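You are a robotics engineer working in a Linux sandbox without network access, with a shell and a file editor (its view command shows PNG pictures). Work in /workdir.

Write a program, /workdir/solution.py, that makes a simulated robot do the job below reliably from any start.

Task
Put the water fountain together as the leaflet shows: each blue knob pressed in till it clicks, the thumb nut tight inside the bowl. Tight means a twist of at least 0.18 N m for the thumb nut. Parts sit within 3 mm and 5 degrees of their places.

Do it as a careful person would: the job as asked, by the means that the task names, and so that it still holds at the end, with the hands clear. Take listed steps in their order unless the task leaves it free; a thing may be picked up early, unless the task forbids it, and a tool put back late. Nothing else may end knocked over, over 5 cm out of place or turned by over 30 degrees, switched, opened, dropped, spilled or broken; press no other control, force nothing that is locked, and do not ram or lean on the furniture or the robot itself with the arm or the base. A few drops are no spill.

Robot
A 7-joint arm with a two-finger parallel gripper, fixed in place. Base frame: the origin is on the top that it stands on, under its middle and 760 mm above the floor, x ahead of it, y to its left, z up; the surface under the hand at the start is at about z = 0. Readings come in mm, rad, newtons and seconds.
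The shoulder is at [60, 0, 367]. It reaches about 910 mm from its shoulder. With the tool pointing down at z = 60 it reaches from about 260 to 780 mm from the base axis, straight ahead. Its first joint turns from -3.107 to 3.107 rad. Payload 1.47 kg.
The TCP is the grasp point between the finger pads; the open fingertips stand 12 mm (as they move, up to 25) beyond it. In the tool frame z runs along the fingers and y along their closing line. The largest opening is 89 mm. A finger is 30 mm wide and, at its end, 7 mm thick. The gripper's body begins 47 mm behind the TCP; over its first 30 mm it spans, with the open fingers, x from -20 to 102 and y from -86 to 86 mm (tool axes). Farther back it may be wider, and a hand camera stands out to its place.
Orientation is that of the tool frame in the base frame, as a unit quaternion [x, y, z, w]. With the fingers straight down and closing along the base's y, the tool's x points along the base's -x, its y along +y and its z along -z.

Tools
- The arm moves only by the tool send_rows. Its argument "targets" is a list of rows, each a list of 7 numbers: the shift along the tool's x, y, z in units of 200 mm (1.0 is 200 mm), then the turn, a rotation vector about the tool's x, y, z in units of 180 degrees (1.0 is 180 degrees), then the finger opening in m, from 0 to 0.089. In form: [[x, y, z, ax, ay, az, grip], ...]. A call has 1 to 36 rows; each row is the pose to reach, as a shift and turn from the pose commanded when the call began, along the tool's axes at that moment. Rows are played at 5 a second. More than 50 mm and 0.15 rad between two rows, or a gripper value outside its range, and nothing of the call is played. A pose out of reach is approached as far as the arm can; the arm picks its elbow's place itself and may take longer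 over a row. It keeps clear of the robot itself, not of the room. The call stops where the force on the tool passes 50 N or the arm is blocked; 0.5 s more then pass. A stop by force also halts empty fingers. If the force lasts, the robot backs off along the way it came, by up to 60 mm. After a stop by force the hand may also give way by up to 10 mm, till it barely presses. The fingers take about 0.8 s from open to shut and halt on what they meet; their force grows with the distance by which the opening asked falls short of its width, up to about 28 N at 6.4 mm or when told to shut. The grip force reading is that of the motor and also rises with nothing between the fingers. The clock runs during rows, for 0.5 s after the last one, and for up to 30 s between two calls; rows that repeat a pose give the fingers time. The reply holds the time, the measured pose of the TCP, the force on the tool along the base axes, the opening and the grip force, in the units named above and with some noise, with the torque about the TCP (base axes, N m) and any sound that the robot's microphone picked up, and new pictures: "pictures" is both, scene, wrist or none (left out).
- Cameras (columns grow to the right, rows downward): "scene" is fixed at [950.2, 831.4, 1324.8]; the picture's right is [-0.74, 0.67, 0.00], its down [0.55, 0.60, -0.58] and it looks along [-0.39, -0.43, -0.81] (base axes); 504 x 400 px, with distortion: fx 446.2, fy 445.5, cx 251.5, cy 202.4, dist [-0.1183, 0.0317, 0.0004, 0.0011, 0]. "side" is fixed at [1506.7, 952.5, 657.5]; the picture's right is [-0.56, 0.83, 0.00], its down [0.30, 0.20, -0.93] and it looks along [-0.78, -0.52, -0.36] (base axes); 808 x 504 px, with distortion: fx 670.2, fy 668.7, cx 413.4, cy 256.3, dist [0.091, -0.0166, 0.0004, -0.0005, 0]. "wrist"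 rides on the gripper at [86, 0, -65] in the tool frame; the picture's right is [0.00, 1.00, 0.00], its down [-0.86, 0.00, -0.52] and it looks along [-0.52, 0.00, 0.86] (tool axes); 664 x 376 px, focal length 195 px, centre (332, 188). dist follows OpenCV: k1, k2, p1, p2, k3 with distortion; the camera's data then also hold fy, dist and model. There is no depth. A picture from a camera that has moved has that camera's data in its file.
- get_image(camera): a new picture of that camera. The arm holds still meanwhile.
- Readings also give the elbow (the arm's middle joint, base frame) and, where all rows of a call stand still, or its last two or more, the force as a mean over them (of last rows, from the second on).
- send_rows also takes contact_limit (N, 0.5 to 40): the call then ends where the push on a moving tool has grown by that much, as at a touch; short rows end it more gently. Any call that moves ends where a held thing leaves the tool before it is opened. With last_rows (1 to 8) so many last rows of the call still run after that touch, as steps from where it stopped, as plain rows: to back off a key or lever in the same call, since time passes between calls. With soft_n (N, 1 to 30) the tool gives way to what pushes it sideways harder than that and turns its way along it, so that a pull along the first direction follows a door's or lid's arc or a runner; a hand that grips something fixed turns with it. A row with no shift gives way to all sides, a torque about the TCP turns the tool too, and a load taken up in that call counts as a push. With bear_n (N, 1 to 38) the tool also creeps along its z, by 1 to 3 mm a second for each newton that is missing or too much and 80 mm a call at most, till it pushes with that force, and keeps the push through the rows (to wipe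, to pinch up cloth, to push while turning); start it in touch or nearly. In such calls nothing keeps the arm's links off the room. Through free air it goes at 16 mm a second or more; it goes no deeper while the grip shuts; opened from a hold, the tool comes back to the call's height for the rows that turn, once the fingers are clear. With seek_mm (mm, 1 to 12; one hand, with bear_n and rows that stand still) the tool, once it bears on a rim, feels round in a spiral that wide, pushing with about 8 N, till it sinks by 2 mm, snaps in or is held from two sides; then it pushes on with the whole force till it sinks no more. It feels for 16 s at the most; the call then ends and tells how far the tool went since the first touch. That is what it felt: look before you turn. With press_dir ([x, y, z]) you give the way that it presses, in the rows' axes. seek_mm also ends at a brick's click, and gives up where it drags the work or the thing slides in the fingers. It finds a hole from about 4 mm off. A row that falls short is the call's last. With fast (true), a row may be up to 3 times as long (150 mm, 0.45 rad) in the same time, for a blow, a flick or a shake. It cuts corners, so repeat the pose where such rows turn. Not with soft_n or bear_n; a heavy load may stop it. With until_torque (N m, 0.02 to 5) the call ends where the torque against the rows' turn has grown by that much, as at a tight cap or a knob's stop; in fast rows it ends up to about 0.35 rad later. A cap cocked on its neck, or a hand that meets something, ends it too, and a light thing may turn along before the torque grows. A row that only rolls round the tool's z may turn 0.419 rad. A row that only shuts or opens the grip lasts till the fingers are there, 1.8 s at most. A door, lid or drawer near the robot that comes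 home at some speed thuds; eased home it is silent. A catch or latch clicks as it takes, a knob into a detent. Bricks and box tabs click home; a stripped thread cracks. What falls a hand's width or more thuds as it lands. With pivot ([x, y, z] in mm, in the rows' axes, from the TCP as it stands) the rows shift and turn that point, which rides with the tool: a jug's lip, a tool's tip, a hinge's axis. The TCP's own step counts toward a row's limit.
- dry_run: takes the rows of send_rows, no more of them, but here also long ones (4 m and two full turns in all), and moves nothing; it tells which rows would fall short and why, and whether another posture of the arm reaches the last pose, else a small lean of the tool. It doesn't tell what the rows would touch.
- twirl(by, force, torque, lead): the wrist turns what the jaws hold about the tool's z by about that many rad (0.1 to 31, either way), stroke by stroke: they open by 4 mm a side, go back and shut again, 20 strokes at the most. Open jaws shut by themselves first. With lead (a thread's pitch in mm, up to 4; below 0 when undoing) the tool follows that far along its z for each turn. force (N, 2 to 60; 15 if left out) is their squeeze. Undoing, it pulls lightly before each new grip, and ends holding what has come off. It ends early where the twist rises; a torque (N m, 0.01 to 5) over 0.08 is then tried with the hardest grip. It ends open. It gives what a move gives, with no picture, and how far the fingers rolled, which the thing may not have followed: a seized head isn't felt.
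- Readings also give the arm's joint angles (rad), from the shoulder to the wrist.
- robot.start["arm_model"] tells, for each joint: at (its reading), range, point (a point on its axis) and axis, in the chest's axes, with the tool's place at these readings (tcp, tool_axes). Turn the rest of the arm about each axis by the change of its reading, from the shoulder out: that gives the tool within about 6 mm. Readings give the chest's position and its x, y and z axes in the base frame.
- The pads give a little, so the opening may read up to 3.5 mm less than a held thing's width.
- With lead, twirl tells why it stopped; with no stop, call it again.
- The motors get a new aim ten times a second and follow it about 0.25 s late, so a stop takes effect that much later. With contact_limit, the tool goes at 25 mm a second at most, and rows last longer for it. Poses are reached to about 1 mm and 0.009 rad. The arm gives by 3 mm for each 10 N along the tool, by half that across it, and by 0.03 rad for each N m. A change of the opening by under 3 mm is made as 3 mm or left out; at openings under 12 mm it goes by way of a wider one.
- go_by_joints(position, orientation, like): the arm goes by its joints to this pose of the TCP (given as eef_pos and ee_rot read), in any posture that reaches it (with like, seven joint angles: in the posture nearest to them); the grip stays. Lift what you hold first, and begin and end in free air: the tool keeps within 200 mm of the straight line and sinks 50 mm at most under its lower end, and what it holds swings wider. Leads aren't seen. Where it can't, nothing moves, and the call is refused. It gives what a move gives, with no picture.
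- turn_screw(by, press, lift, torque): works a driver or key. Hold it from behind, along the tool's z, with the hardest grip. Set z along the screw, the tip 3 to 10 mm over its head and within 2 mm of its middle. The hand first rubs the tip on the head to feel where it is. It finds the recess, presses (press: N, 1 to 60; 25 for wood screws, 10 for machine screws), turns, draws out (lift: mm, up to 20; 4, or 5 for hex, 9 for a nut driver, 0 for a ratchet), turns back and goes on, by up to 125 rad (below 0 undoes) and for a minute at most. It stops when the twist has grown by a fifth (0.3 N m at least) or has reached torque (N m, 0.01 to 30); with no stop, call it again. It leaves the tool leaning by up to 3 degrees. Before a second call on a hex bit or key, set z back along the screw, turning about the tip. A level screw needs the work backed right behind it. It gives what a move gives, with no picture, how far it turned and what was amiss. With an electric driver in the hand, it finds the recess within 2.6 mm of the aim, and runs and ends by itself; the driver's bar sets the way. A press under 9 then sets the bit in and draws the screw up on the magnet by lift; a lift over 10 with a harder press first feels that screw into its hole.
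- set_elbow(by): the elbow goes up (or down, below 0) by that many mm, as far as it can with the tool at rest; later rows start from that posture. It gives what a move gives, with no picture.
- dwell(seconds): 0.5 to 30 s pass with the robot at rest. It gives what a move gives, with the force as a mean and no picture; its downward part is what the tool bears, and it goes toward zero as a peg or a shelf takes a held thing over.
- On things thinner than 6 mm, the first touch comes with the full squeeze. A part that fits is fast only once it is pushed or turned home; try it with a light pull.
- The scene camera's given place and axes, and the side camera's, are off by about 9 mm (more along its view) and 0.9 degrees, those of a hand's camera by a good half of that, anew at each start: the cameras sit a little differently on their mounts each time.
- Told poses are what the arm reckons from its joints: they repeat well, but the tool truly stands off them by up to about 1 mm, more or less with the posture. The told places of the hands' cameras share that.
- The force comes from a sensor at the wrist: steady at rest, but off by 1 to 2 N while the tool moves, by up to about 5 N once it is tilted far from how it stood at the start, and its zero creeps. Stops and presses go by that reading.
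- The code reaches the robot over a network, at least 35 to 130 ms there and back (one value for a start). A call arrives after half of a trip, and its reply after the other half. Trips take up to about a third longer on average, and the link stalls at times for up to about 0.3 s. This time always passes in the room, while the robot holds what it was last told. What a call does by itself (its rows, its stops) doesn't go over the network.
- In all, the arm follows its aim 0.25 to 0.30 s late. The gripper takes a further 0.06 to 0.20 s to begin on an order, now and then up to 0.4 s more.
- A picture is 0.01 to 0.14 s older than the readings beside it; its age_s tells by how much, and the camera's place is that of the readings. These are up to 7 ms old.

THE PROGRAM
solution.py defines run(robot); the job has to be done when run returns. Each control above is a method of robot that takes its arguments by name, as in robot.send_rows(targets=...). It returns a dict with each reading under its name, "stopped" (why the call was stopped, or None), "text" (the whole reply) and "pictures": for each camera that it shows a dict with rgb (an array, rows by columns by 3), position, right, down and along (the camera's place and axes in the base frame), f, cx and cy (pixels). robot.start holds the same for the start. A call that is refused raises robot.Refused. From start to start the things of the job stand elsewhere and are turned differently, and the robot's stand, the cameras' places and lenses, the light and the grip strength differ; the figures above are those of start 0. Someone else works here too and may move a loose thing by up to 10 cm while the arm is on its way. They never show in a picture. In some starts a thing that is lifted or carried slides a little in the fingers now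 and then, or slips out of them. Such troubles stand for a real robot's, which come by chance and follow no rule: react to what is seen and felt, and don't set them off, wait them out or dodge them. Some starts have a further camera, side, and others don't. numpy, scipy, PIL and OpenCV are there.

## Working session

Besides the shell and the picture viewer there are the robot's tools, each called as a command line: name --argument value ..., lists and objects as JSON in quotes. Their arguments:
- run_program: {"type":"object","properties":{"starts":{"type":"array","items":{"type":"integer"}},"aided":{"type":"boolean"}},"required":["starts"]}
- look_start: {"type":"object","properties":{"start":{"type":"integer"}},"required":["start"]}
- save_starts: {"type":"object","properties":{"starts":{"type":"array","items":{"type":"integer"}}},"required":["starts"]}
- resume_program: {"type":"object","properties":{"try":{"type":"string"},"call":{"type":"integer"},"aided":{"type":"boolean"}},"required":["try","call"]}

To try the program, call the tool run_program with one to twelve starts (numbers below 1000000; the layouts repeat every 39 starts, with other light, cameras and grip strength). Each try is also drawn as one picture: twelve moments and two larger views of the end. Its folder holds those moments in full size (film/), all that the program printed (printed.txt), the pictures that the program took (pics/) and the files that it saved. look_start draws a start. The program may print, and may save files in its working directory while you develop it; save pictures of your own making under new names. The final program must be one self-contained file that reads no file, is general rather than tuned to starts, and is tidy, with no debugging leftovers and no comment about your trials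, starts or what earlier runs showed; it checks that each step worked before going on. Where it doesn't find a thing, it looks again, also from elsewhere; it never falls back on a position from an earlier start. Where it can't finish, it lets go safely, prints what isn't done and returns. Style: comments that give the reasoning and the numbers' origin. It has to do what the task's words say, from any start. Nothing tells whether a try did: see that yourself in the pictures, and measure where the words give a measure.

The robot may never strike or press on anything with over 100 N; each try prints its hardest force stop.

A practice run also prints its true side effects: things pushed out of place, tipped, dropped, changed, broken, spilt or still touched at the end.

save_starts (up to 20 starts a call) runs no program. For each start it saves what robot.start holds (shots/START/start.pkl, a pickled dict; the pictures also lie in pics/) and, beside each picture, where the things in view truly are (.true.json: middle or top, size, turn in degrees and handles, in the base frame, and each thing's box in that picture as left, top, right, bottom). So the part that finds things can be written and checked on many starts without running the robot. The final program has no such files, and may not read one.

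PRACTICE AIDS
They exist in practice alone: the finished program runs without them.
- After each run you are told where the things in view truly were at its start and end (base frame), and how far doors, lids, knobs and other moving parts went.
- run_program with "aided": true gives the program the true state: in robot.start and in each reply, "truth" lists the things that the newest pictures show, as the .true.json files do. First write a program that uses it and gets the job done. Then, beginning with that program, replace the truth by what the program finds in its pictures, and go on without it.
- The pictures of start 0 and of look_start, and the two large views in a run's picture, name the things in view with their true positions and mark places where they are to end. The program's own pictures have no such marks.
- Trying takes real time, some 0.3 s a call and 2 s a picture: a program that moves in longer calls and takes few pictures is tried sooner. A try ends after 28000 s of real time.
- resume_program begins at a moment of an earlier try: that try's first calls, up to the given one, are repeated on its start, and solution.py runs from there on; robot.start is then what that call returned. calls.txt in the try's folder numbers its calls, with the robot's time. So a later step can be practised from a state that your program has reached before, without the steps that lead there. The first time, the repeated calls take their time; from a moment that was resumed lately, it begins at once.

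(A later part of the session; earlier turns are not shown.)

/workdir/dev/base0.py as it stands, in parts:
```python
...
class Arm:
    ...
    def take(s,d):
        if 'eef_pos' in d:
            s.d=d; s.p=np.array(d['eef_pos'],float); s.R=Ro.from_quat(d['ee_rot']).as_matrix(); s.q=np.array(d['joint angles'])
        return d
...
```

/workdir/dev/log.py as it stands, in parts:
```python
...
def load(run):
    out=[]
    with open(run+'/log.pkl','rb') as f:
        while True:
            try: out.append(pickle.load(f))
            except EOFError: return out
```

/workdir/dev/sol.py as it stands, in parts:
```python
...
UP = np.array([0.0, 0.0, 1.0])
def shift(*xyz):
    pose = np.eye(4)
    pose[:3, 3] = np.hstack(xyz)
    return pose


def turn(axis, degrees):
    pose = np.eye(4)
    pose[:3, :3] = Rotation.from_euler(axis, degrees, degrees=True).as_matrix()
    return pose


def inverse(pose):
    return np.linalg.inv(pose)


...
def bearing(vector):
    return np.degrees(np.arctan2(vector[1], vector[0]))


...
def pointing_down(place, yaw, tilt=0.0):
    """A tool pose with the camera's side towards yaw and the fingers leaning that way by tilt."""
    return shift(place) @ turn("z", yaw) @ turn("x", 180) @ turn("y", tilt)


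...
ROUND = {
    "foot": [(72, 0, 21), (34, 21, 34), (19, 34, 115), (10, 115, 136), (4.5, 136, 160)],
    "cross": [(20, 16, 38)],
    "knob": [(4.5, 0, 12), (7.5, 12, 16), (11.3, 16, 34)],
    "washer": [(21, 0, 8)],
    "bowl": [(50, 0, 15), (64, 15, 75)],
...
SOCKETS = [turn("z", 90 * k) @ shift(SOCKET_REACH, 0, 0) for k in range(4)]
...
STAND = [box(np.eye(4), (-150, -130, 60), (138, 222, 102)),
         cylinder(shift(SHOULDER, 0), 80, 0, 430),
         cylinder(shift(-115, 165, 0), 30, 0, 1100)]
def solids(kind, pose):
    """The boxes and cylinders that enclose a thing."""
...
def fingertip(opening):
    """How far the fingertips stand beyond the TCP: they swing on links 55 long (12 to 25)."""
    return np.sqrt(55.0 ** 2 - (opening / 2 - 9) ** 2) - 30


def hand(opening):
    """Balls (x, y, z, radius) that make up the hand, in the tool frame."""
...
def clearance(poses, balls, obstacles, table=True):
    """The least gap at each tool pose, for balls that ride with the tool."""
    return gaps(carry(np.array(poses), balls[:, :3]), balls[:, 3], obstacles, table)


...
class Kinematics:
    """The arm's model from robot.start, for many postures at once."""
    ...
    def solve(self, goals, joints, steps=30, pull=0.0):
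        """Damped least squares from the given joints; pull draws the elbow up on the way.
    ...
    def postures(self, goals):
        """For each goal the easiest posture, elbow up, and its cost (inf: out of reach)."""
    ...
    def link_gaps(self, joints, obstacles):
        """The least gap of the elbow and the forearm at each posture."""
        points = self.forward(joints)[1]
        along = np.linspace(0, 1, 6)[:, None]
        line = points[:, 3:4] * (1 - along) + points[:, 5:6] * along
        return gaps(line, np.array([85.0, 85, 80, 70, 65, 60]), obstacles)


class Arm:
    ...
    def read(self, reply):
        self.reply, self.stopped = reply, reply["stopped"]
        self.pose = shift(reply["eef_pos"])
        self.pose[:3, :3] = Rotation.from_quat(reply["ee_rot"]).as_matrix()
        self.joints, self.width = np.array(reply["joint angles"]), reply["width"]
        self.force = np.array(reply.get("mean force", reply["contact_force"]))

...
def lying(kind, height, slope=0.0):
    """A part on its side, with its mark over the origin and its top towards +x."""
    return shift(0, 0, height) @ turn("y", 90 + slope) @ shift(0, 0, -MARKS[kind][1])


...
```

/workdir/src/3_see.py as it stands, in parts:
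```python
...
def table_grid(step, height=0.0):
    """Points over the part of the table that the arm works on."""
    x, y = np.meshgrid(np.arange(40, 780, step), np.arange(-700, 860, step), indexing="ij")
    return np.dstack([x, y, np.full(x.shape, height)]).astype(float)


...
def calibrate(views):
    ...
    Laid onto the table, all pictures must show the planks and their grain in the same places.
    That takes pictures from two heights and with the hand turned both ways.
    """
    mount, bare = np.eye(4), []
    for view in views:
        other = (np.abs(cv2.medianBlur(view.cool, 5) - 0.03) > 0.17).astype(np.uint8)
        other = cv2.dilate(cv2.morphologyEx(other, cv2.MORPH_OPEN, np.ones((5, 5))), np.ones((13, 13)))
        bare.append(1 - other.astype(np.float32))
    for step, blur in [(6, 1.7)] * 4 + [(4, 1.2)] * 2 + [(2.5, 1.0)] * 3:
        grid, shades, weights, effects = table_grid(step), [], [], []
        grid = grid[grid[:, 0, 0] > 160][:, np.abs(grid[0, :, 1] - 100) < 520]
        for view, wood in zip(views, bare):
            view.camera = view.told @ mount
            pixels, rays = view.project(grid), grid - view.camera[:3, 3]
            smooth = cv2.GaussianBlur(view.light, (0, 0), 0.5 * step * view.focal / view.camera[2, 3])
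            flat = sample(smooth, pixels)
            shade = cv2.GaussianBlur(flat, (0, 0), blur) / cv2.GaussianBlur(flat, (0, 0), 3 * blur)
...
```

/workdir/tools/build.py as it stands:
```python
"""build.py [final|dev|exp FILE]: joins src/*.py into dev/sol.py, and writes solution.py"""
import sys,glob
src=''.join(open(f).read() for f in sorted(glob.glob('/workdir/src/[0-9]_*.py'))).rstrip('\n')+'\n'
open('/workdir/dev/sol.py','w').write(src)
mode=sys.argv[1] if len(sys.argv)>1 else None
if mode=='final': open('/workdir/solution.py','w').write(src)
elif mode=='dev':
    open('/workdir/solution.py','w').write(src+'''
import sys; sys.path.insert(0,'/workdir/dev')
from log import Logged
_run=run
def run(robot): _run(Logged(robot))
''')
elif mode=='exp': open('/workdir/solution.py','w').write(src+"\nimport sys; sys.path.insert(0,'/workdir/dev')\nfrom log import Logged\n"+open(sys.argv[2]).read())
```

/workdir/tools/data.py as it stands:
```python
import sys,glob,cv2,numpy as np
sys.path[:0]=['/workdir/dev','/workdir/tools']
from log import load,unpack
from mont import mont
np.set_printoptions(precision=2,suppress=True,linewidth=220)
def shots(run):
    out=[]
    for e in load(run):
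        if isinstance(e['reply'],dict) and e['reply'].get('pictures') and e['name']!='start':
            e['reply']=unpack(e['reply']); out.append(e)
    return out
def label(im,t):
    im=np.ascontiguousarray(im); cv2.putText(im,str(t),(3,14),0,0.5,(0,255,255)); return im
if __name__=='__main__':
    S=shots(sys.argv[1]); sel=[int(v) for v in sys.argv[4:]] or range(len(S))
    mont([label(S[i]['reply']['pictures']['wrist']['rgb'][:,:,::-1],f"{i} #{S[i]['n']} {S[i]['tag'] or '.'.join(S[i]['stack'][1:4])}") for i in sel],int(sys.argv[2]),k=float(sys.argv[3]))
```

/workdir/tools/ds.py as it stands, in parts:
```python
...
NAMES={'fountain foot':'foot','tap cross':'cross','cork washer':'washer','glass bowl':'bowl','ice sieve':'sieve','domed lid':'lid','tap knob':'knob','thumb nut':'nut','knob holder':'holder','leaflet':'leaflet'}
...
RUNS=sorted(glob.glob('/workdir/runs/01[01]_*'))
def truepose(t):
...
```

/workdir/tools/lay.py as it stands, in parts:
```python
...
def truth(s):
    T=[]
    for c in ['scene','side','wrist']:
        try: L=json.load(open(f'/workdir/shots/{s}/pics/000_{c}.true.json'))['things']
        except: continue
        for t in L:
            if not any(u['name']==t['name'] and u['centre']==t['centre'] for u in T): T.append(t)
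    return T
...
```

```bash
cd /workdir; python - <<'E'
import re
s=open('src/3_see.py').read()
s=s.replace("np.arange(40, 780, step), np.arange(-700, 860, step)","np.arange(-80, 780, step), np.arange(-700, 860, step)")
s=s.replace("[(6, 1.7)] * 4 + [(4, 1.2)] * 2 + [(2.5, 1.0)] * 3","[(6, 1.7)] * 4 + [(4, 1.2)] * 6 + [(2.5, 1.0)] * 6")
open('src/3_see.py','w').write(s)
E
cat > src/5_grasp.py <<'E'

# --------------------------------------------------------------------------------- grasps

class Grasp:
    """Where the tool goes to take a part, the part's width there, and the opening to come with."""

    def __init__(self, tips, yaw, width, tilt=0.0, play=7.0, penalty=0.0):
        self.pose = pointing_down(tips, yaw, tilt) @ shift(0, 0, -fingertip(width))
        self.width, self.opening, self.penalty = width, width + 2 * play, penalty


def upright(pose):
    return pose[2, 2] > 0.8


def heading(yaw):
    return turn("z", yaw)[:3, 0]


def top_grasps(kind, pose):
    """Grasps from straight above, for a part that stands as it will sit."""
    place, yaws = pose[:3, 3], np.arange(0, 360, 15)
    if kind == "cross":                 # between the arms, which the fingers' edges line up
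        return [Grasp(place + 25 * UP, bearing(pose[:3, 0]) + yaw, 44) for yaw in (45, 135, 225, 315)]
    if kind == "bowl":                  # it is wider than the jaws open, so by its wall
        return [Grasp(place + 62 * heading(yaw) + 55 * UP, yaw + side, 5, play=9)
                for yaw in yaws for side in (-90, 90)]
    height, width = {"knob": (17, 22.6), "washer": (1.8, 42), "nut": (29, 29),
                     "sieve": (12, 16), "lid": (46, 23)}[kind]
    return [Grasp(place + height * UP, yaw, width, play=play, penalty=penalty)
            for yaw in yaws for play, penalty in ((7, 0), (3.5, 0.5))]


def leaning_grasps(kind, pose):
    """Grasps of a lying knob or nut by its head, from which the wrist can bring it upright.

    The fingers lean towards the part's lower end, their lowest corner 2 mm over the table. On a
    knob their front corner stays 2 mm behind the collar's underside, clear of the socket.
    """
    head = (pose @ shift(0, 0, 25 if kind == "knob" else 39))[:3, 3] * [1, 1, 0]
    yaw, grasps = bearing(-pose[:3, 2]), []
    width, best, tilts = (22.6, 28, (4, 12, 20, 28, 36)) if kind == "knob" else (29, 48, (24, 36, 48, 56))
    for tilt, (play, penalty) in itertools.product(tilts, ((6, 0), (3, 0.5))):
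        ahead = 11 - 15 * np.cos(np.radians(tilt)) if kind == "knob" else 6
        tips = head + ahead * heading(yaw) + (2 + 15 * np.sin(np.radians(tilt))) * UP
        penalty += abs(tilt - best) / 40
        grasps += [Grasp(tips, yaw, width, tilt, play, penalty),
                   Grasp(tips, yaw + 180, width, -tilt, play, penalty + 0.5)]
    return grasps


def freeing_grasps(kind, pose):
    """Grasps that only get a lying knob or nut out of a tight place: across it or end to end."""
    (radius, low, high), grasps = ROUND[kind][-1], []
    yaw = bearing(-pose[:3, 2])
    head, middle = (((pose @ shift(0, 0, z))[:3, 3]) * [1, 1, 0] + 2.5 * UP for z in ((low + high) / 2, high / 2))
    for side, aside, play in itertools.product((0, 180), (-10, -5, 0, 5, 10), (5, 2.5)):
        penalty = abs(aside) / 15 + (5 - play) / 5
        grasps += [Grasp(head + aside * heading(yaw), yaw + side, 2 * radius, 0, play, penalty),
                   Grasp(middle + aside * heading(yaw + 90), yaw + 90 + side, high, 0, play, penalty + 0.7)]
    return grasps


def rate(model, poses, balls, obstacles, least=1.0):
    """How good each tool pose is, coming from above: clear of things and easy for the arm.

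    -inf marks one that comes nearer to something than least, or that the arm cannot take.
    """
    poses = np.array(poses)
    gap = np.min([clearance(shift(0, 0, rise) @ poses, balls, obstacles, table=False)
                  for rise in (0, 20, 45)], 0)
    body = balls[balls[:, 3] > 15]      # fingers may come near the table, the hand's body may not
    usable = np.flatnonzero((gap >= least) & (clearance(poses, body, []) > 6))
    scores = np.full(len(poses), -np.inf)
    if len(usable):
        joints, cost = model.postures(poses[usable])
        raised = model.solve(shift(0, 0, 70) @ poses[usable], joints, 12)[1]
        cost[~raised | (model.link_gaps(joints, obstacles) < 0)] = np.inf
        scores[usable] = -cost - 5 / (2 + np.minimum(gap[usable], 20))
    return scores


def rate_grasps(model, grasps, obstacles):
    scores = np.zeros(len(grasps))
    for opening in {grasp.opening for grasp in grasps}:
        alike = [k for k, grasp in enumerate(grasps) if grasp.opening == opening]
        scores[alike] = rate(model, [grasps[k].pose for k in alike], hand(opening), obstacles)
    return scores - [grasp.penalty for grasp in grasps]

E
cat > /tmp/t.py <<'E'
import sys; sys.path.insert(0,'/workdir/tools')
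from ds import *
from lay import truth
K=Kinematics(pickle.load(open('shots/0/start.pkl','rb')))
extra={}
for run in RUNS:
    s=int(run.split('start')[1])%39
    extra[s]=[t for e in load(run) if isinstance(e['reply'],dict) for t in e['reply'].get('truth',[]) if t['name'] in('leaflet','knob holder')]
W={}
for s in range(39):
    T=truth(s)
    for t in extra.get(s,[]):
        if not any(u['name']==t['name'] for u in T): T.append(t)
    W[s]=[(NAMES[t['name']],truepose(t)) for t in T]
pickle.dump(W,open('dev/worlds.pkl','wb'))
for s in range(39):
    w=W[s]; t0=time.time(); out=[]
    obs=lambda skip,more=[]:STAND+[x for i,(k,p) in enumerate(w) if i not in skip for x in solids(k,p)]+more
    foot=[p for k,p in w if k=='foot'][0]; ic=[i for i,(k,p) in enumerate(w) if k=='cross']
    seated=solids('cross',foot@shift(0,0,99))
    for i,(k,p) in enumerate(w):
        if k in('foot','holder','leaflet'): continue
        o=obs([i]+ic,seated if k!='cross' else [])
        G=top_grasps(k,p) if upright(p) else leaning_grasps(k,p)
        sc=rate_grasps(K,G,o); b=sc.argmax()
        if upright(p):
            if sc[b]<-1: out.append('%s %.1f'%(k,sc[b]))
        else:
            txt='%s %.1f(%d)'%(k[0],sc[b],round(np.degrees(np.arcsin(G[b].pose[2,0]))))
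            if not np.isfinite(sc[b]): txt=k[0]+' FREE %.1f'%rate_grasps(K,freeing_grasps(k,p),o).max()
            out.append(txt)
    # sockets
    g=leaning_grasps('knob',lying('knob',11.3)); row=[]
    for gi in(12,4,5):
        G=inverse(lying('knob',11.3))@g[gi].pose
        row.append(' '.join('%.1f'%rate(K,[foot@shift(0,0,125)@S@turn('z',a)@G for a in range(0,360,15)],hand(34),obs(ic,seated),least=-1).max() for S in SOCKETS))
    print(s,''.join(k[0] for k,p in w if k in('holder','leaflet')),', '.join(out),'|',' | '.join(row))
E
python /tmp/t.py
```

```text
0 hl bowl -1.3, k -1.7(4), k FREE -1.4, k -1.5(4), k FREE -2.1, n FREE -0.9 | -0.6 -0.6 -0.6 -0.6 | -0.7 -0.7 -0.6 -0.6 | -1.1 -2.4 -1.9 -1.0
1 hl k -0.7(28), k -2.5(4), k -1.4(4), k FREE -inf, n -1.4(36) | -0.5 -0.8 -0.5 -0.5 | -0.6 -0.8 -0.6 -0.6 | -2.9 -5.1 -3.0 -2.3
2 hl k FREE -1.5, k -1.7(12), k -1.4(28), k -0.8(20), n -1.2(-36) | -0.5 -0.7 -0.5 -0.6 | -0.6 -0.7 -0.6 -0.6 | -1.4 -3.0 -2.0 -1.1
3 hl cross -1.2, bowl -inf, k -1.0(28), k -1.0(-28), k -0.5(28), k -1.4(4), n -1.2(-36) | -0.5 -0.6 -0.5 -0.5 | -0.6 -0.8 -0.6 -0.6 | -1.7 -3.4 -2.7 -1.4
4 hl k -0.6(28), k -1.1(4), k FREE -inf, k -1.1(-28), n FREE -0.6 | -0.5 -0.6 -0.5 -0.5 | -0.6 -0.7 -0.6 -0.6 | -1.5 -3.1 -2.2 -1.2
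5 lh washer -1.4, bowl -1.7, k -1.4(4), k -1.7(4), k FREE -2.0, n -1.1(-36) | -0.6 -0.6 -0.6 -0.6 | -0.7 -0.8 -0.6 -0.6 | -1.2 -2.6 -2.0 -1.1
6 hl washer -1.4, bowl -1.3, k -1.6(-28), k -0.7(20), k -2.4(-4), k -1.1(4), n -1.0(-36) | -0.5 -0.6 -0.5 -0.5 | -0.6 -0.7 -0.6 -0.6 | -1.6 -3.3 -2.4 -1.3
7 hl k -1.6(-28), k -1.0(-28), k -1.7(-28), k FREE -2.9, n -0.8(48) | -0.5 -0.8 -0.5 -0.5 | -0.6 -0.8 -0.6 -0.6 | -2.3 -5.2 -2.3 -1.6
8 hl k FREE -2.2, k -2.0(4), k -1.7(28), k -1.1(28), n -0.7(48) | -0.5 -0.7 -0.5 -0.5 | -0.6 -0.8 -0.6 -0.6 | -2.0 -3.6 -2.2 -1.4
9 hl k -1.1(20), k -2.2(-28), k -0.9(4), k -2.5(4), n -1.5(24) | -0.5 -0.7 -0.5 -0.5 | -0.6 -0.8 -0.6 -0.6 | -1.9 -3.4 -2.1 -1.3
10 hl k -1.4(-4), k -3.6(-4), k -2.7(4), k -0.8(28), n -1.3(36) | -0.5 -0.6 -0.5 -0.5 | -0.6 -0.7 -0.6 -0.6 | -1.9 -3.6 -2.5 -1.4
11 hl bowl -1.3, k -1.5(4), k -1.0(28), k -1.5(-28), k FREE -1.6, n FREE -1.0 | -0.6 -0.6 -0.5 -0.6 | -0.6 -0.8 -0.6 -0.7 | -1.2 -2.7 -1.8 -1.1
12 hl washer -1.3, k -1.5(4), k -1.8(4), k -1.4(20), k -0.6(28), n -3.0(24) | -0.5 -0.7 -0.5 -0.6 | -0.6 -0.8 -0.6 -0.6 | -1.5 -3.0 -1.9 -1.1
13 lh k -0.6(28), k -1.1(-28), k -1.0(12), n -1.1(-36) | -0.5 -0.7 -0.5 -0.6 | -0.6 -0.8 -0.6 -0.6 | -1.5 -3.0 -1.9 -1.1
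14 lh k FREE -2.1, k -1.0(20), k -0.8(28), k -1.7(-4), n -1.0(-36) | -0.5 -0.7 -0.5 -0.6 | -0.6 -0.7 -0.6 -0.6 | -1.5 -3.1 -1.9 -1.1
15  k -2.1(4), k -1.1(-28), k -2.1(4), k -0.8(-28), n FREE -0.9 | -0.5 -0.7 -0.5 -0.5 | -0.6 -0.8 -0.6 -0.6 | -2.1 -3.7 -2.2 -1.5
16 hl cross -1.1, k -2.2(4), k -1.0(-20), k -0.9(-28), k -2.7(-12), n -2.2(-36) | -0.5 -0.8 -0.5 -0.5 | -0.6 -0.8 -0.6 -0.6 | -2.8 -5.3 -3.1 -2.2
17 hl k FREE -3.3, k FREE -1.5, k FREE -1.9, k FREE -1.2, n -1.0(-36) | -0.5 -0.6 -0.5 -0.6 | -0.7 -0.7 -0.6 -0.7 | -1.3 -2.8 -1.9 -1.1
18 hl washer -1.0, bowl -1.3, k FREE -2.0, k -1.9(12), k -1.4(-4), k -1.6(4), n FREE -1.2 | -0.5 -0.6 -0.5 -0.5 | -0.6 -0.7 -0.6 -0.6 | -1.6 -3.3 -2.4 -1.3
19  k -2.1(4), k -1.0(28), k -1.5(-12), n -1.1(-36) | -0.5 -0.7 -0.5 -0.6 | -0.6 -0.8 -0.6 -0.6 | -1.5 -3.0 -1.9 -1.1
20 h bowl -1.1, k -2.9(4), k FREE -2.0, k -1.1(-20), k -0.9(28), n -1.1(-36) | -0.5 -0.6 -0.5 -0.5 | -0.6 -0.8 -0.6 -0.6 | -1.9 -3.8 -2.8 -1.6
21  k -1.1(-28), k -3.4(-12), k -2.3(-28), k -3.9(-4), n -0.7(48) | -0.5 -0.7 -0.5 -0.5 | -0.6 -0.8 -0.6 -0.7 | -1.8 -3.3 -1.9 -1.3
22  k -0.9(-28), k -1.8(28), k -1.8(4), k -1.6(12), n -1.1(-36) | -0.5 -0.6 -0.5 -0.5 | -0.6 -0.7 -0.6 -0.6 | -1.6 -3.2 -2.2 -1.2
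23  k -2.1(4), k -1.3(-28), k -0.6(28), k -0.8(12), n -1.1(-36) | -0.5 -0.6 -0.5 -0.5 | -0.6 -0.7 -0.6 -0.6 | -1.5 -3.1 -2.1 -1.2
24  k FREE -0.8, k FREE -3.2, k FREE -2.6, k -2.0(-28), n -1.1(-36) | -0.5 -0.7 -0.5 -0.5 | -0.6 -0.8 -0.6 -0.6 | -2.2 -5.2 -2.5 -1.6
25  k -0.6(28), k -0.8(28), k FREE -3.7, k -1.0(4), n -2.2(24) | -0.5 -0.7 -0.5 -0.5 | -0.6 -0.8 -0.6 -0.6 | -2.2 -5.1 -2.4 -1.6
26  bowl -1.6, k -2.4(4), k -1.9(28), k -1.5(4), k -2.7(-28), n -1.2(-36) | -0.6 -0.6 -0.6 -0.6 | -0.7 -0.7 -0.6 -0.7 | -1.1 -2.5 -1.9 -1.1
27 lh bowl -1.3, k -1.5(20), k -0.7(28), k -1.6(28), k FREE -2.6, n -1.0(-36) | -0.6 -0.6 -0.6 -0.6 | -0.7 -0.7 -0.6 -0.7 | -1.1 -2.5 -1.8 -1.1
28 hl bowl -1.1, k FREE -0.9, k FREE -1.6, k FREE -1.0, n -1.3(-24) | -0.5 -0.7 -0.5 -0.6 | -0.6 -0.8 -0.6 -0.6 | -1.5 -3.0 -1.9 -1.1
29  k -1.4(4), k -1.0(-28), k -1.1(-28), k -0.8(28), n -1.0(-36) | -0.5 -0.6 -0.5 -0.6 | -0.6 -0.7 -0.6 -0.7 | -1.3 -2.8 -1.9 -1.1
30 hl bowl -1.1, k -1.6(4), k -1.3(-4), k FREE -2.8, k -1.7(-20), n -2.8(24) | -0.5 -0.6 -0.5 -0.5 | -0.6 -0.8 -0.6 -0.6 | -1.6 -3.3 -2.3 -1.3
31  k FREE -inf, k -0.7(28), k -1.9(-20), k -0.7(28), n -0.8(48) | -0.5 -0.8 -0.5 -0.5 | -0.6 -0.8 -0.6 -0.6 | -2.6 -5.3 -2.6 -1.9
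32  bowl -1.4, k -1.0(-28), k -1.7(4), k -1.7(-4), k FREE -1.5, n -1.3(-36) | -0.5 -0.6 -0.5 -0.5 | -0.6 -0.7 -0.6 -0.6 | -1.6 -3.3 -2.4 -1.3
33  k -1.5(4), k -1.3(-28), k -1.7(-28), k -1.2(-12), n -1.1(-36) | -0.5 -0.7 -0.5 -0.5 | -0.6 -0.8 -0.6 -0.6 | -1.7 -3.1 -1.8 -1.1
34  k -0.8(-28), k -2.8(-4), k -3.2(4), k -0.9(-20), n -1.1(-36) | -0.5 -0.7 -0.5 -0.5 | -0.6 -0.8 -0.6 -0.6 | -2.1 -5.1 -2.4 -1.5
35  k -1.0(-20), k -0.6(28), k FREE -1.2, k -1.9(4), n -1.6(-36) | -0.5 -0.7 -0.5 -0.6 | -0.6 -0.7 -0.6 -0.6 | -1.5 -3.0 -1.9 -1.1
36 hl k FREE -inf, k FREE -inf, k -1.4(-4), k -1.2(20), n -1.0(48) | -0.5 -0.6 -0.5 -0.5 | -0.6 -0.7 -0.6 -0.6 | -1.4 -3.1 -2.1 -1.1
37  bowl -1.0, k -2.3(12), k -0.8(-28), k -0.9(4), n -0.7(48) | -0.5 -0.6 -0.5 -0.5 | -0.6 -0.7 -0.6 -0.6 | -1.9 -3.6 -2.5 -1.4
38  k -0.6(28), k -1.0(-28), k -1.0(28), n -2.9(24) | -0.5 -0.6 -0.5 -0.6 | -0.6 -0.7 -0.6 -0.7 | -1.3 -2.8 -1.9 -1.1
```

```bash
cd /workdir; ls; ls src tools dev; wc -l src/*.py
```

```text
dev
pics
runs
shots
solution.py
src
start0
tools
dev:
__pycache__
base0.py
cal0.py
exp_survey.py
kin0.py
log.py
ref_mount.pkl
sol.py
worlds.pkl

src:
0_head.py
1_shapes.py
2_arm.py
3_see.py
4_find.py
5_grasp.py

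tools:
build.py
crop.py
data.py
ds.py
lay.py
mont.py
pr.py
prof.py
   59 src/0_head.py
  107 src/1_shapes.py
  177 src/2_arm.py
  248 src/3_see.py
  134 src/4_find.py
   89 src/5_grasp.py
  814 total
```

```bash
cd /workdir; cat src/0_head.py src/1_shapes.py src/2_arm.py
```

```text
"""Puts the water fountain together in the leaflet's order.

Lengths are in mm and angles in degrees, but for the joints (rad). A pose is a 4x4 matrix in
the base frame, where the table top is z = 0. A part's own frame has its origin in the middle
of its underside and z up, as the part sits in the finished fountain.
"""
import itertools

import cv2
import numpy as np
from scipy.spatial.transform import Rotation


class Trouble(Exception):
    """A step did not work out; the text says how."""


# ---------------------------------------------------------------------------------- poses

UP = np.array([0.0, 0.0, 1.0])


def shift(*xyz):
    pose = np.eye(4)
    pose[:3, 3] = np.hstack(xyz)
    return pose


def turn(axis, degrees):
    pose = np.eye(4)
    pose[:3, :3] = Rotation.from_euler(axis, degrees, degrees=True).as_matrix()
    return pose


def inverse(pose):
    return np.linalg.inv(pose)


def carry(pose, points):
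    """Points given in the frame of a pose (or of each of many), in the outer frame."""
    return points @ np.swapaxes(pose[..., :3, :3], -1, -2) + pose[..., None, :3, 3]


def unit(vectors):
    return vectors / np.maximum(np.linalg.norm(vectors, axis=-1, keepdims=True), 1e-9)


def bearing(vector):
    return np.degrees(np.arctan2(vector[1], vector[0]))


def apart(a, b):
    return np.linalg.norm(a[:3, 3] - b[:3, 3])


def pointing_down(place, yaw, tilt=0.0):
    """A tool pose with the camera's side towards yaw and the fingers leaning that way by tilt."""
    return shift(place) @ turn("z", yaw) @ turn("x", 180) @ turn("y", tilt)


# --------------------------------------------------------------------------------- shapes

# Cylinders (radius, bottom, top) that enclose each round part, measured from pictures of it.
ROUND = {
    "foot": [(72, 0, 21), (34, 21, 34), (19, 34, 115), (10, 115, 136), (4.5, 136, 160)],
    "cross": [(20, 16, 38)],
    "knob": [(4.5, 0, 12), (7.5, 12, 16), (11.3, 16, 34)],
    "washer": [(21, 0, 8)],
    "bowl": [(50, 0, 15), (64, 15, 75)],
    "nut": [(17, 0, 4), (9.5, 4, 29), (14.5, 29, 49)],
    "sieve": [(66, 0, 16), (8, 16, 32)],
    "lid": [(66, 0, 14), (56, 14, 28), (38, 28, 42), (11.5, 42, 65)],
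}
SOCKET_REACH = 92.0                     # from the cross's middle to each of its sockets
SOCKETS = [turn("z", 90 * k) @ shift(SOCKET_REACH, 0, 0) for k in range(4)]
HOLDER_SIZE = np.array([210.0, 44.0, 20.0])
LEAFLET_WIDTH, LEAFLET_LENGTH, LEAFLET_LEAN = 420.0, 295.0, 25.0
SHOULDER = np.array([60.0, 0.0])        # the first joint's axis
WIDE_OPEN = 89.0


def cylinder(pose, radius, bottom, top):
    return inverse(pose @ shift(0, 0, (bottom + top) / 2)), np.array([radius, (top - bottom) / 2])


def box(pose, low, high):
    low, high = np.array(low, float), np.array(high, float)
    return inverse(pose @ shift((low + high) / 2)), (high - low) / 2


# The robot's own plate, pedestal, column and pole.
STAND = [box(np.eye(4), (-150, -130, 60), (138, 222, 102)),
         cylinder(shift(SHOULDER, 0), 80, 0, 430),
         cylinder(shift(-115, 165, 0), 30, 0, 1100)]


def solids(kind, pose):
    """The boxes and cylinders that enclose a thing."""
    if kind == "holder":
        return [box(pose, HOLDER_SIZE * [-.5, -.5, 0], HOLDER_SIZE * [.5, .5, 1])]
    if kind == "leaflet":               # its frame: middle of the lower edge, y to the back
        board = pose @ turn("x", -LEAFLET_LEAN)
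        return [box(board, (-LEAFLET_WIDTH / 2, -5, -30), (LEAFLET_WIDTH / 2, 90, LEAFLET_LENGTH))]
    found = [cylinder(pose, *size) for size in ROUND[kind]]
    if kind == "cross":
        for socket in SOCKETS:
            found += [cylinder(pose @ socket, 10.5, 16, 38), cylinder(pose @ socket, 5, 0, 16),
                      box(pose @ socket, (-SOCKET_REACH, -4.5, 14), (0, 4.5, 36))]
    return found


def skin(kind):
    """Balls (x, y, z, radius) over a part's surface, to test its clearance while it is held."""
    around = np.radians(np.arange(0, 360, 22.5))
    balls = [(radius * np.cos(a), radius * np.sin(a), z, 0)
             for radius, bottom, top in ROUND[kind] for z in (bottom, top) for a in around]
    if kind == "cross":
        for socket in SOCKETS:
            x, y = socket[:2, 3]
            balls += [(x * part, y * part, 26, 10) for part in (.4, .6, .8, 1)] + [(x, y, 5, 5)]
    return np.array(balls)


def fingertip(opening):
    """How far the fingertips stand beyond the TCP: they swing on links 55 long (12 to 25)."""
    return np.sqrt(55.0 ** 2 - (opening / 2 - 9) ** 2) - 30


def hand(opening):
    """Balls (x, y, z, radius) that make up the hand, in the tool frame."""
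    tip, balls = fingertip(opening), []
    # A finger is 30 wide; its thickness grows with the distance from its end.
    for back, thick in ((0, 7), (6, 7), (12, 11), (18, 11), (25, 11), (32, 11), (38, 11),
                        (46, 20), (54, 28), (61, 35), (73, 39), (85, 42)):
        across = np.linspace(-15, 15, 6 if back < 40 else 3)
        balls += [(x, side * (opening / 2 + y), tip - back, 0)
                  for x in across for side in (-1, 1) for y in (0, thick)]
    balls += [(0, y, -67, 21) for y in (-32, -16, 0, 16, 32)]                  # body
    balls += [(0, y, z, 38) for y in (-16, 16) for z in (-105, -135)]
    balls += [(90, y, -74, 24) for y in (-6, 6)]                               # camera
    balls += [(70, 0, -100, 18), (50, 0, -120, 18), (-45, 0, -85, 24), (-45, 0, -107, 24)]
    balls += [(0, 0, z, 47) for z in (-170, -205, -240, -270)]                 # wrist
    return np.array(balls, float)


def gaps(points, radii, obstacles, table=True):
    """For each set of balls (n, k, 3), its least distance from the obstacles and the table."""
    least = (points[..., 2] - radii).min(-1) if table else np.full(len(points), np.inf)
    low = points.min(1) - radii.max() - 60
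    high = points.max(1) + radii.max() + 60
    for into, half in obstacles:
        middle, reach = -into[:3, :3].T @ into[:3, 3], np.linalg.norm(half)
        near = np.flatnonzero(((low < middle + reach) & (high > middle - reach)).all(1))
        local = carry(into, points[near])
        if len(half) == 2:
            local = np.stack([np.hypot(local[..., 0], local[..., 1]), local[..., 2]], -1)
        out = np.abs(local) - half
        distance = np.linalg.norm(np.maximum(out, 0), axis=-1) + np.minimum(out.max(-1), 0)
        least[near] = np.minimum(least[near], (distance - radii).min(-1))
    return least


def clearance(poses, balls, obstacles, table=True):
    """The least gap at each tool pose, for balls that ride with the tool."""
    return gaps(carry(np.array(poses), balls[:, :3]), balls[:, 3], obstacles, table)


# ------------------------------------------------------------------------------------ arm

class Kinematics:
    """The arm's model from robot.start, for many postures at once."""

    def __init__(self, start):
        model, chest = start["arm_model"], np.array(start["chest position"])
        self.rest = np.array(model["at"])
        self.low, self.high = np.array(model["range"]).T
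        self.points = np.array(model["point"]) + chest
        self.axes = unit(np.array(model["axis"]))
        self.crosses = np.array([np.cross(np.eye(3), axis) for axis in self.axes])
        self.tool = shift(np.array(model["tcp"]) + chest)
        self.tool[:3, :3] = Rotation.from_matrix(np.array(model["tool_axes"]).T).as_matrix()

    def forward(self, joints):
        """Tool poses, and the points and axes of the joints."""
        angles = (np.atleast_2d(joints) - self.rest)[:, :, None, None]
        link, points, axes = np.tile(np.eye(4), (len(angles), 1, 1)), [], []
        for i, (point, axis, cross) in enumerate(zip(self.points, self.axes, self.crosses)):
            points.append(link[:, :3, :3] @ point + link[:, :3, 3])
            axes.append(link[:, :3, :3] @ axis)
            link[:, :3, :3] = link[:, :3, :3] @ (np.eye(3) + np.sin(angles[:, i]) * cross
                                                 + (1 - np.cos(angles[:, i])) * (cross @ cross))
            link[:, :3, 3] = points[-1] - link[:, :3, :3] @ point
        return link @ self.tool, np.stack(points, 1), np.stack(axes, 1)

    def solve(self, goals, joints, steps=30, pull=0.0):
        """Damped least squares from the given joints; pull draws the elbow up on the way.

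        Returns the joints and whether they reach the goal within their ranges.
        """
        joints = np.array(np.atleast_2d(joints), float)
        for step in range(steps):
            poses, points, axes = self.forward(joints)
            # 300 mm, the length of a link, count as much as 1 rad.
            miss = np.hstack([(goals[:, :3, 3] - poses[:, :3, 3]) / 300, Rotation.from_matrix(
                goals[:, :3, :3] @ poses[:, :3, :3].transpose(0, 2, 1)).as_rotvec()])
            across = np.concatenate([np.cross(axes, poses[:, None, :3, 3] - points) / 300, axes], 2)
            jacobian = across.transpose(0, 2, 1)
            wish = np.zeros_like(joints)
            if step < steps - 6:
                wish[:, 2] = -pull * joints[:, 2]
            rest = miss[..., None] - jacobian @ wish[..., None]
            change = (across @ np.linalg.solve(jacobian @ across + 2e-4 * np.eye(6), rest))[..., 0]
            change += wish
            joints += change / np.maximum(1, np.abs(change).max(1, keepdims=True) / 0.4)
            joints[:, ::2] = (joints[:, ::2] + np.pi) % (2 * np.pi) - np.pi
            joints[:, 1::2] = np.clip(joints[:, 1::2], self.low[1::2], self.high[1::2])
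        inside = ((joints > self.low + 0.05) & (joints < self.high - 0.05)).all(1)
        return joints, inside & (np.linalg.norm(miss, axis=1) < 0.003)

    def postures(self, goals):
        """For each goal the easiest posture, elbow up, and its cost (inf: out of reach)."""
        goals = np.repeat(np.array(goals), 3, 0)
        joints = np.tile([0, 0, 0, 2.2, 0, 1.0, 0], (len(goals), 1))
        wrists = goals[:, :3, 3] - 250 * goals[:, :3, 2]
        joints[:, 0] = np.arctan2(wrists[:, 1] - SHOULDER[1], wrists[:, 0] - SHOULDER[0])
        joints[:, 4] = np.tile([-1.3, 0, 1.3], len(goals) // 3)
        joints, reached = self.solve(goals, joints, 36, pull=0.3)
        # Rows need room to either side of every joint, and a wrist that is not stretched out.
        room = np.minimum(joints - self.low, self.high - joints)
        cost = (joints ** 2 @ [0.02, 0, 1, 0, 0.15, 0, 0.06]
                + 15 * (np.maximum(0.45 - room, 0) ** 2).sum(1)
                + 2 * np.maximum(0.4 - joints[:, 5], 0) + 3 * np.maximum(1.1 - joints[:, 3], 0))
        cost = np.where(reached, cost, np.inf).reshape(-1, 3)
        return joints.reshape(-1, 3, 7)[np.arange(len(cost)), cost.argmin(1)], cost.min(1)

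    def link_gaps(self, joints, obstacles):
        """The least gap of the elbow and the forearm at each posture."""
        points = self.forward(joints)[1]
        along = np.linspace(0, 1, 6)[:, None]
        line = points[:, 3:4] * (1 - along) + points[:, 5:6] * along
        return gaps(line, np.array([85.0, 85, 80, 70, 65, 60]), obstacles)


class Arm:
    """Moves the tool and keeps the newest readings."""

    def __init__(self, robot):
        self.robot, self.model = robot, Kinematics(robot.start)
        self.read(robot.start)
        self.grip = self.width

    def read(self, reply):
        self.reply, self.stopped = reply, reply["stopped"]
        self.pose = shift(reply["eef_pos"])
        self.pose[:3, :3] = Rotation.from_quat(reply["ee_rot"]).as_matrix()
        self.joints, self.width = np.array(reply["joint angles"]), reply["width"]
        self.force = np.array(reply.get("mean force", reply["contact_force"]))

    def send(self, steps, **options):
        """Plays rows, given as poses relative to the tool."""
        rows = [[*(step[:3, 3] / 200), *(Rotation.from_matrix(step[:3, :3]).as_rotvec() / np.pi),
                 self.grip / 1000] for step in steps]
        self.read(self.robot.send_rows(targets=np.array(rows).tolist(), **options))

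    def line(self, goal, speed=150.0, **options):
        """Goes straight to a pose (speed in mm/s); False if something stopped the tool."""
        while True:
            step = inverse(self.pose) @ goal
            spin = Rotation.from_matrix(step[:3, :3]).as_rotvec()
            # Rows are played at 5 a second, and may turn by 0.15 rad each.
            count = int(max(np.linalg.norm(step[:3, 3]) * 5 / speed, np.linalg.norm(spin) / 0.12)) + 1
            steps = [shift(step[:3, 3] * k / count) for k in range(1, min(count, 36) + 1)]
            for k, row in enumerate(steps, 1):
                row[:3, :3] = Rotation.from_rotvec(spin * k / count).as_matrix()
            self.send(steps, **options)
            if self.stopped or count <= 36:
                return not self.stopped

    def settle(self, goal):
        """Takes out what a move fell short by, as under a load."""
        for _ in range(2):
            if apart(self.pose, goal) > 0.3:
                self.line(goal)

    def rest(self, **options):
        self.send([np.eye(4)] * 3, **options)

    def jaws(self, opening):
        self.grip = min(opening, WIDE_OPEN)
        self.send([np.eye(4)] * 2)

    def route(self, goal, balls, obstacles):
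        """Postures for a way up, across and down to the goal, as low as is clear."""
        last, cost = self.model.postures([goal])
        if not np.isfinite(cost[0]):
            raise Trouble("a place is out of the arm's reach")
        ends = np.array([self.pose, goal])
        # Pass things at 25 mm, but for the ends, which may lie nearer to something.
        end_gaps = np.minimum(clearance(ends, balls, obstacles) - 1, 25)
        best = None
        for height in np.arange(min(ends[:, 2, 3]), 480, 30):
            tops = ends.copy()
            tops[:, 2, 3] = np.maximum(tops[:, 2, 3], height)
            corners, reached = self.model.solve(tops, [self.joints, last[0]], 14)
            if not reached.all():
                continue
            parts = np.linspace(0, 1, 25)[:, None]
            across = corners[0] * (1 - parts) + corners[1] * parts
            poses = self.model.forward(across)[0]
            from_ends = np.linalg.norm(poses[:, None, :3, 3] - ends[:, :3, 3], axis=2)
            needed = np.minimum((end_gaps + 0.3 * from_ends).min(1), 25)
            spare = min((clearance(poses, balls, obstacles) - needed).min(),
                        self.model.link_gaps(across, obstacles).min())
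            if best is None or spare > best[0] + 1:
                best = spare, tops, corners
            if spare >= 0:
                break
        if best is None or best[0] < -15:
            raise Trouble("the arm has no clear way")
        return best[1:]

    def travel(self, goal, balls, obstacles):
        """Goes to a pose in free air, in an easy posture; False if something stopped the arm."""
        tops, corners = self.route(goal, balls, obstacles)
        if apart(self.pose, tops[0]) > 3 and not self.line(tops[0]):
            return False
        # Short legs keep the robot's own way by the joints close to the one that was checked.
        legs = int(np.abs(corners[1] - corners[0]).max() / 0.9) + 1
        for leg in range(1, legs + 1):
            joints = corners[0] + (corners[1] - corners[0]) * leg / legs
            pose = tops[1] if leg == legs else self.model.forward(joints)[0][0]
            try:
                self.read(self.robot.go_by_joints(
                    position=pose[:3, 3].tolist(), like=joints.tolist(),
                    orientation=Rotation.from_matrix(pose[:3, :3]).as_quat().tolist()))
            except self.robot.Refused:
                self.line(pose)
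            if self.stopped:
                return False
        if apart(self.pose, goal) > 3 and not self.line(goal):
            return False
        return apart(self.pose, goal) < 6
```

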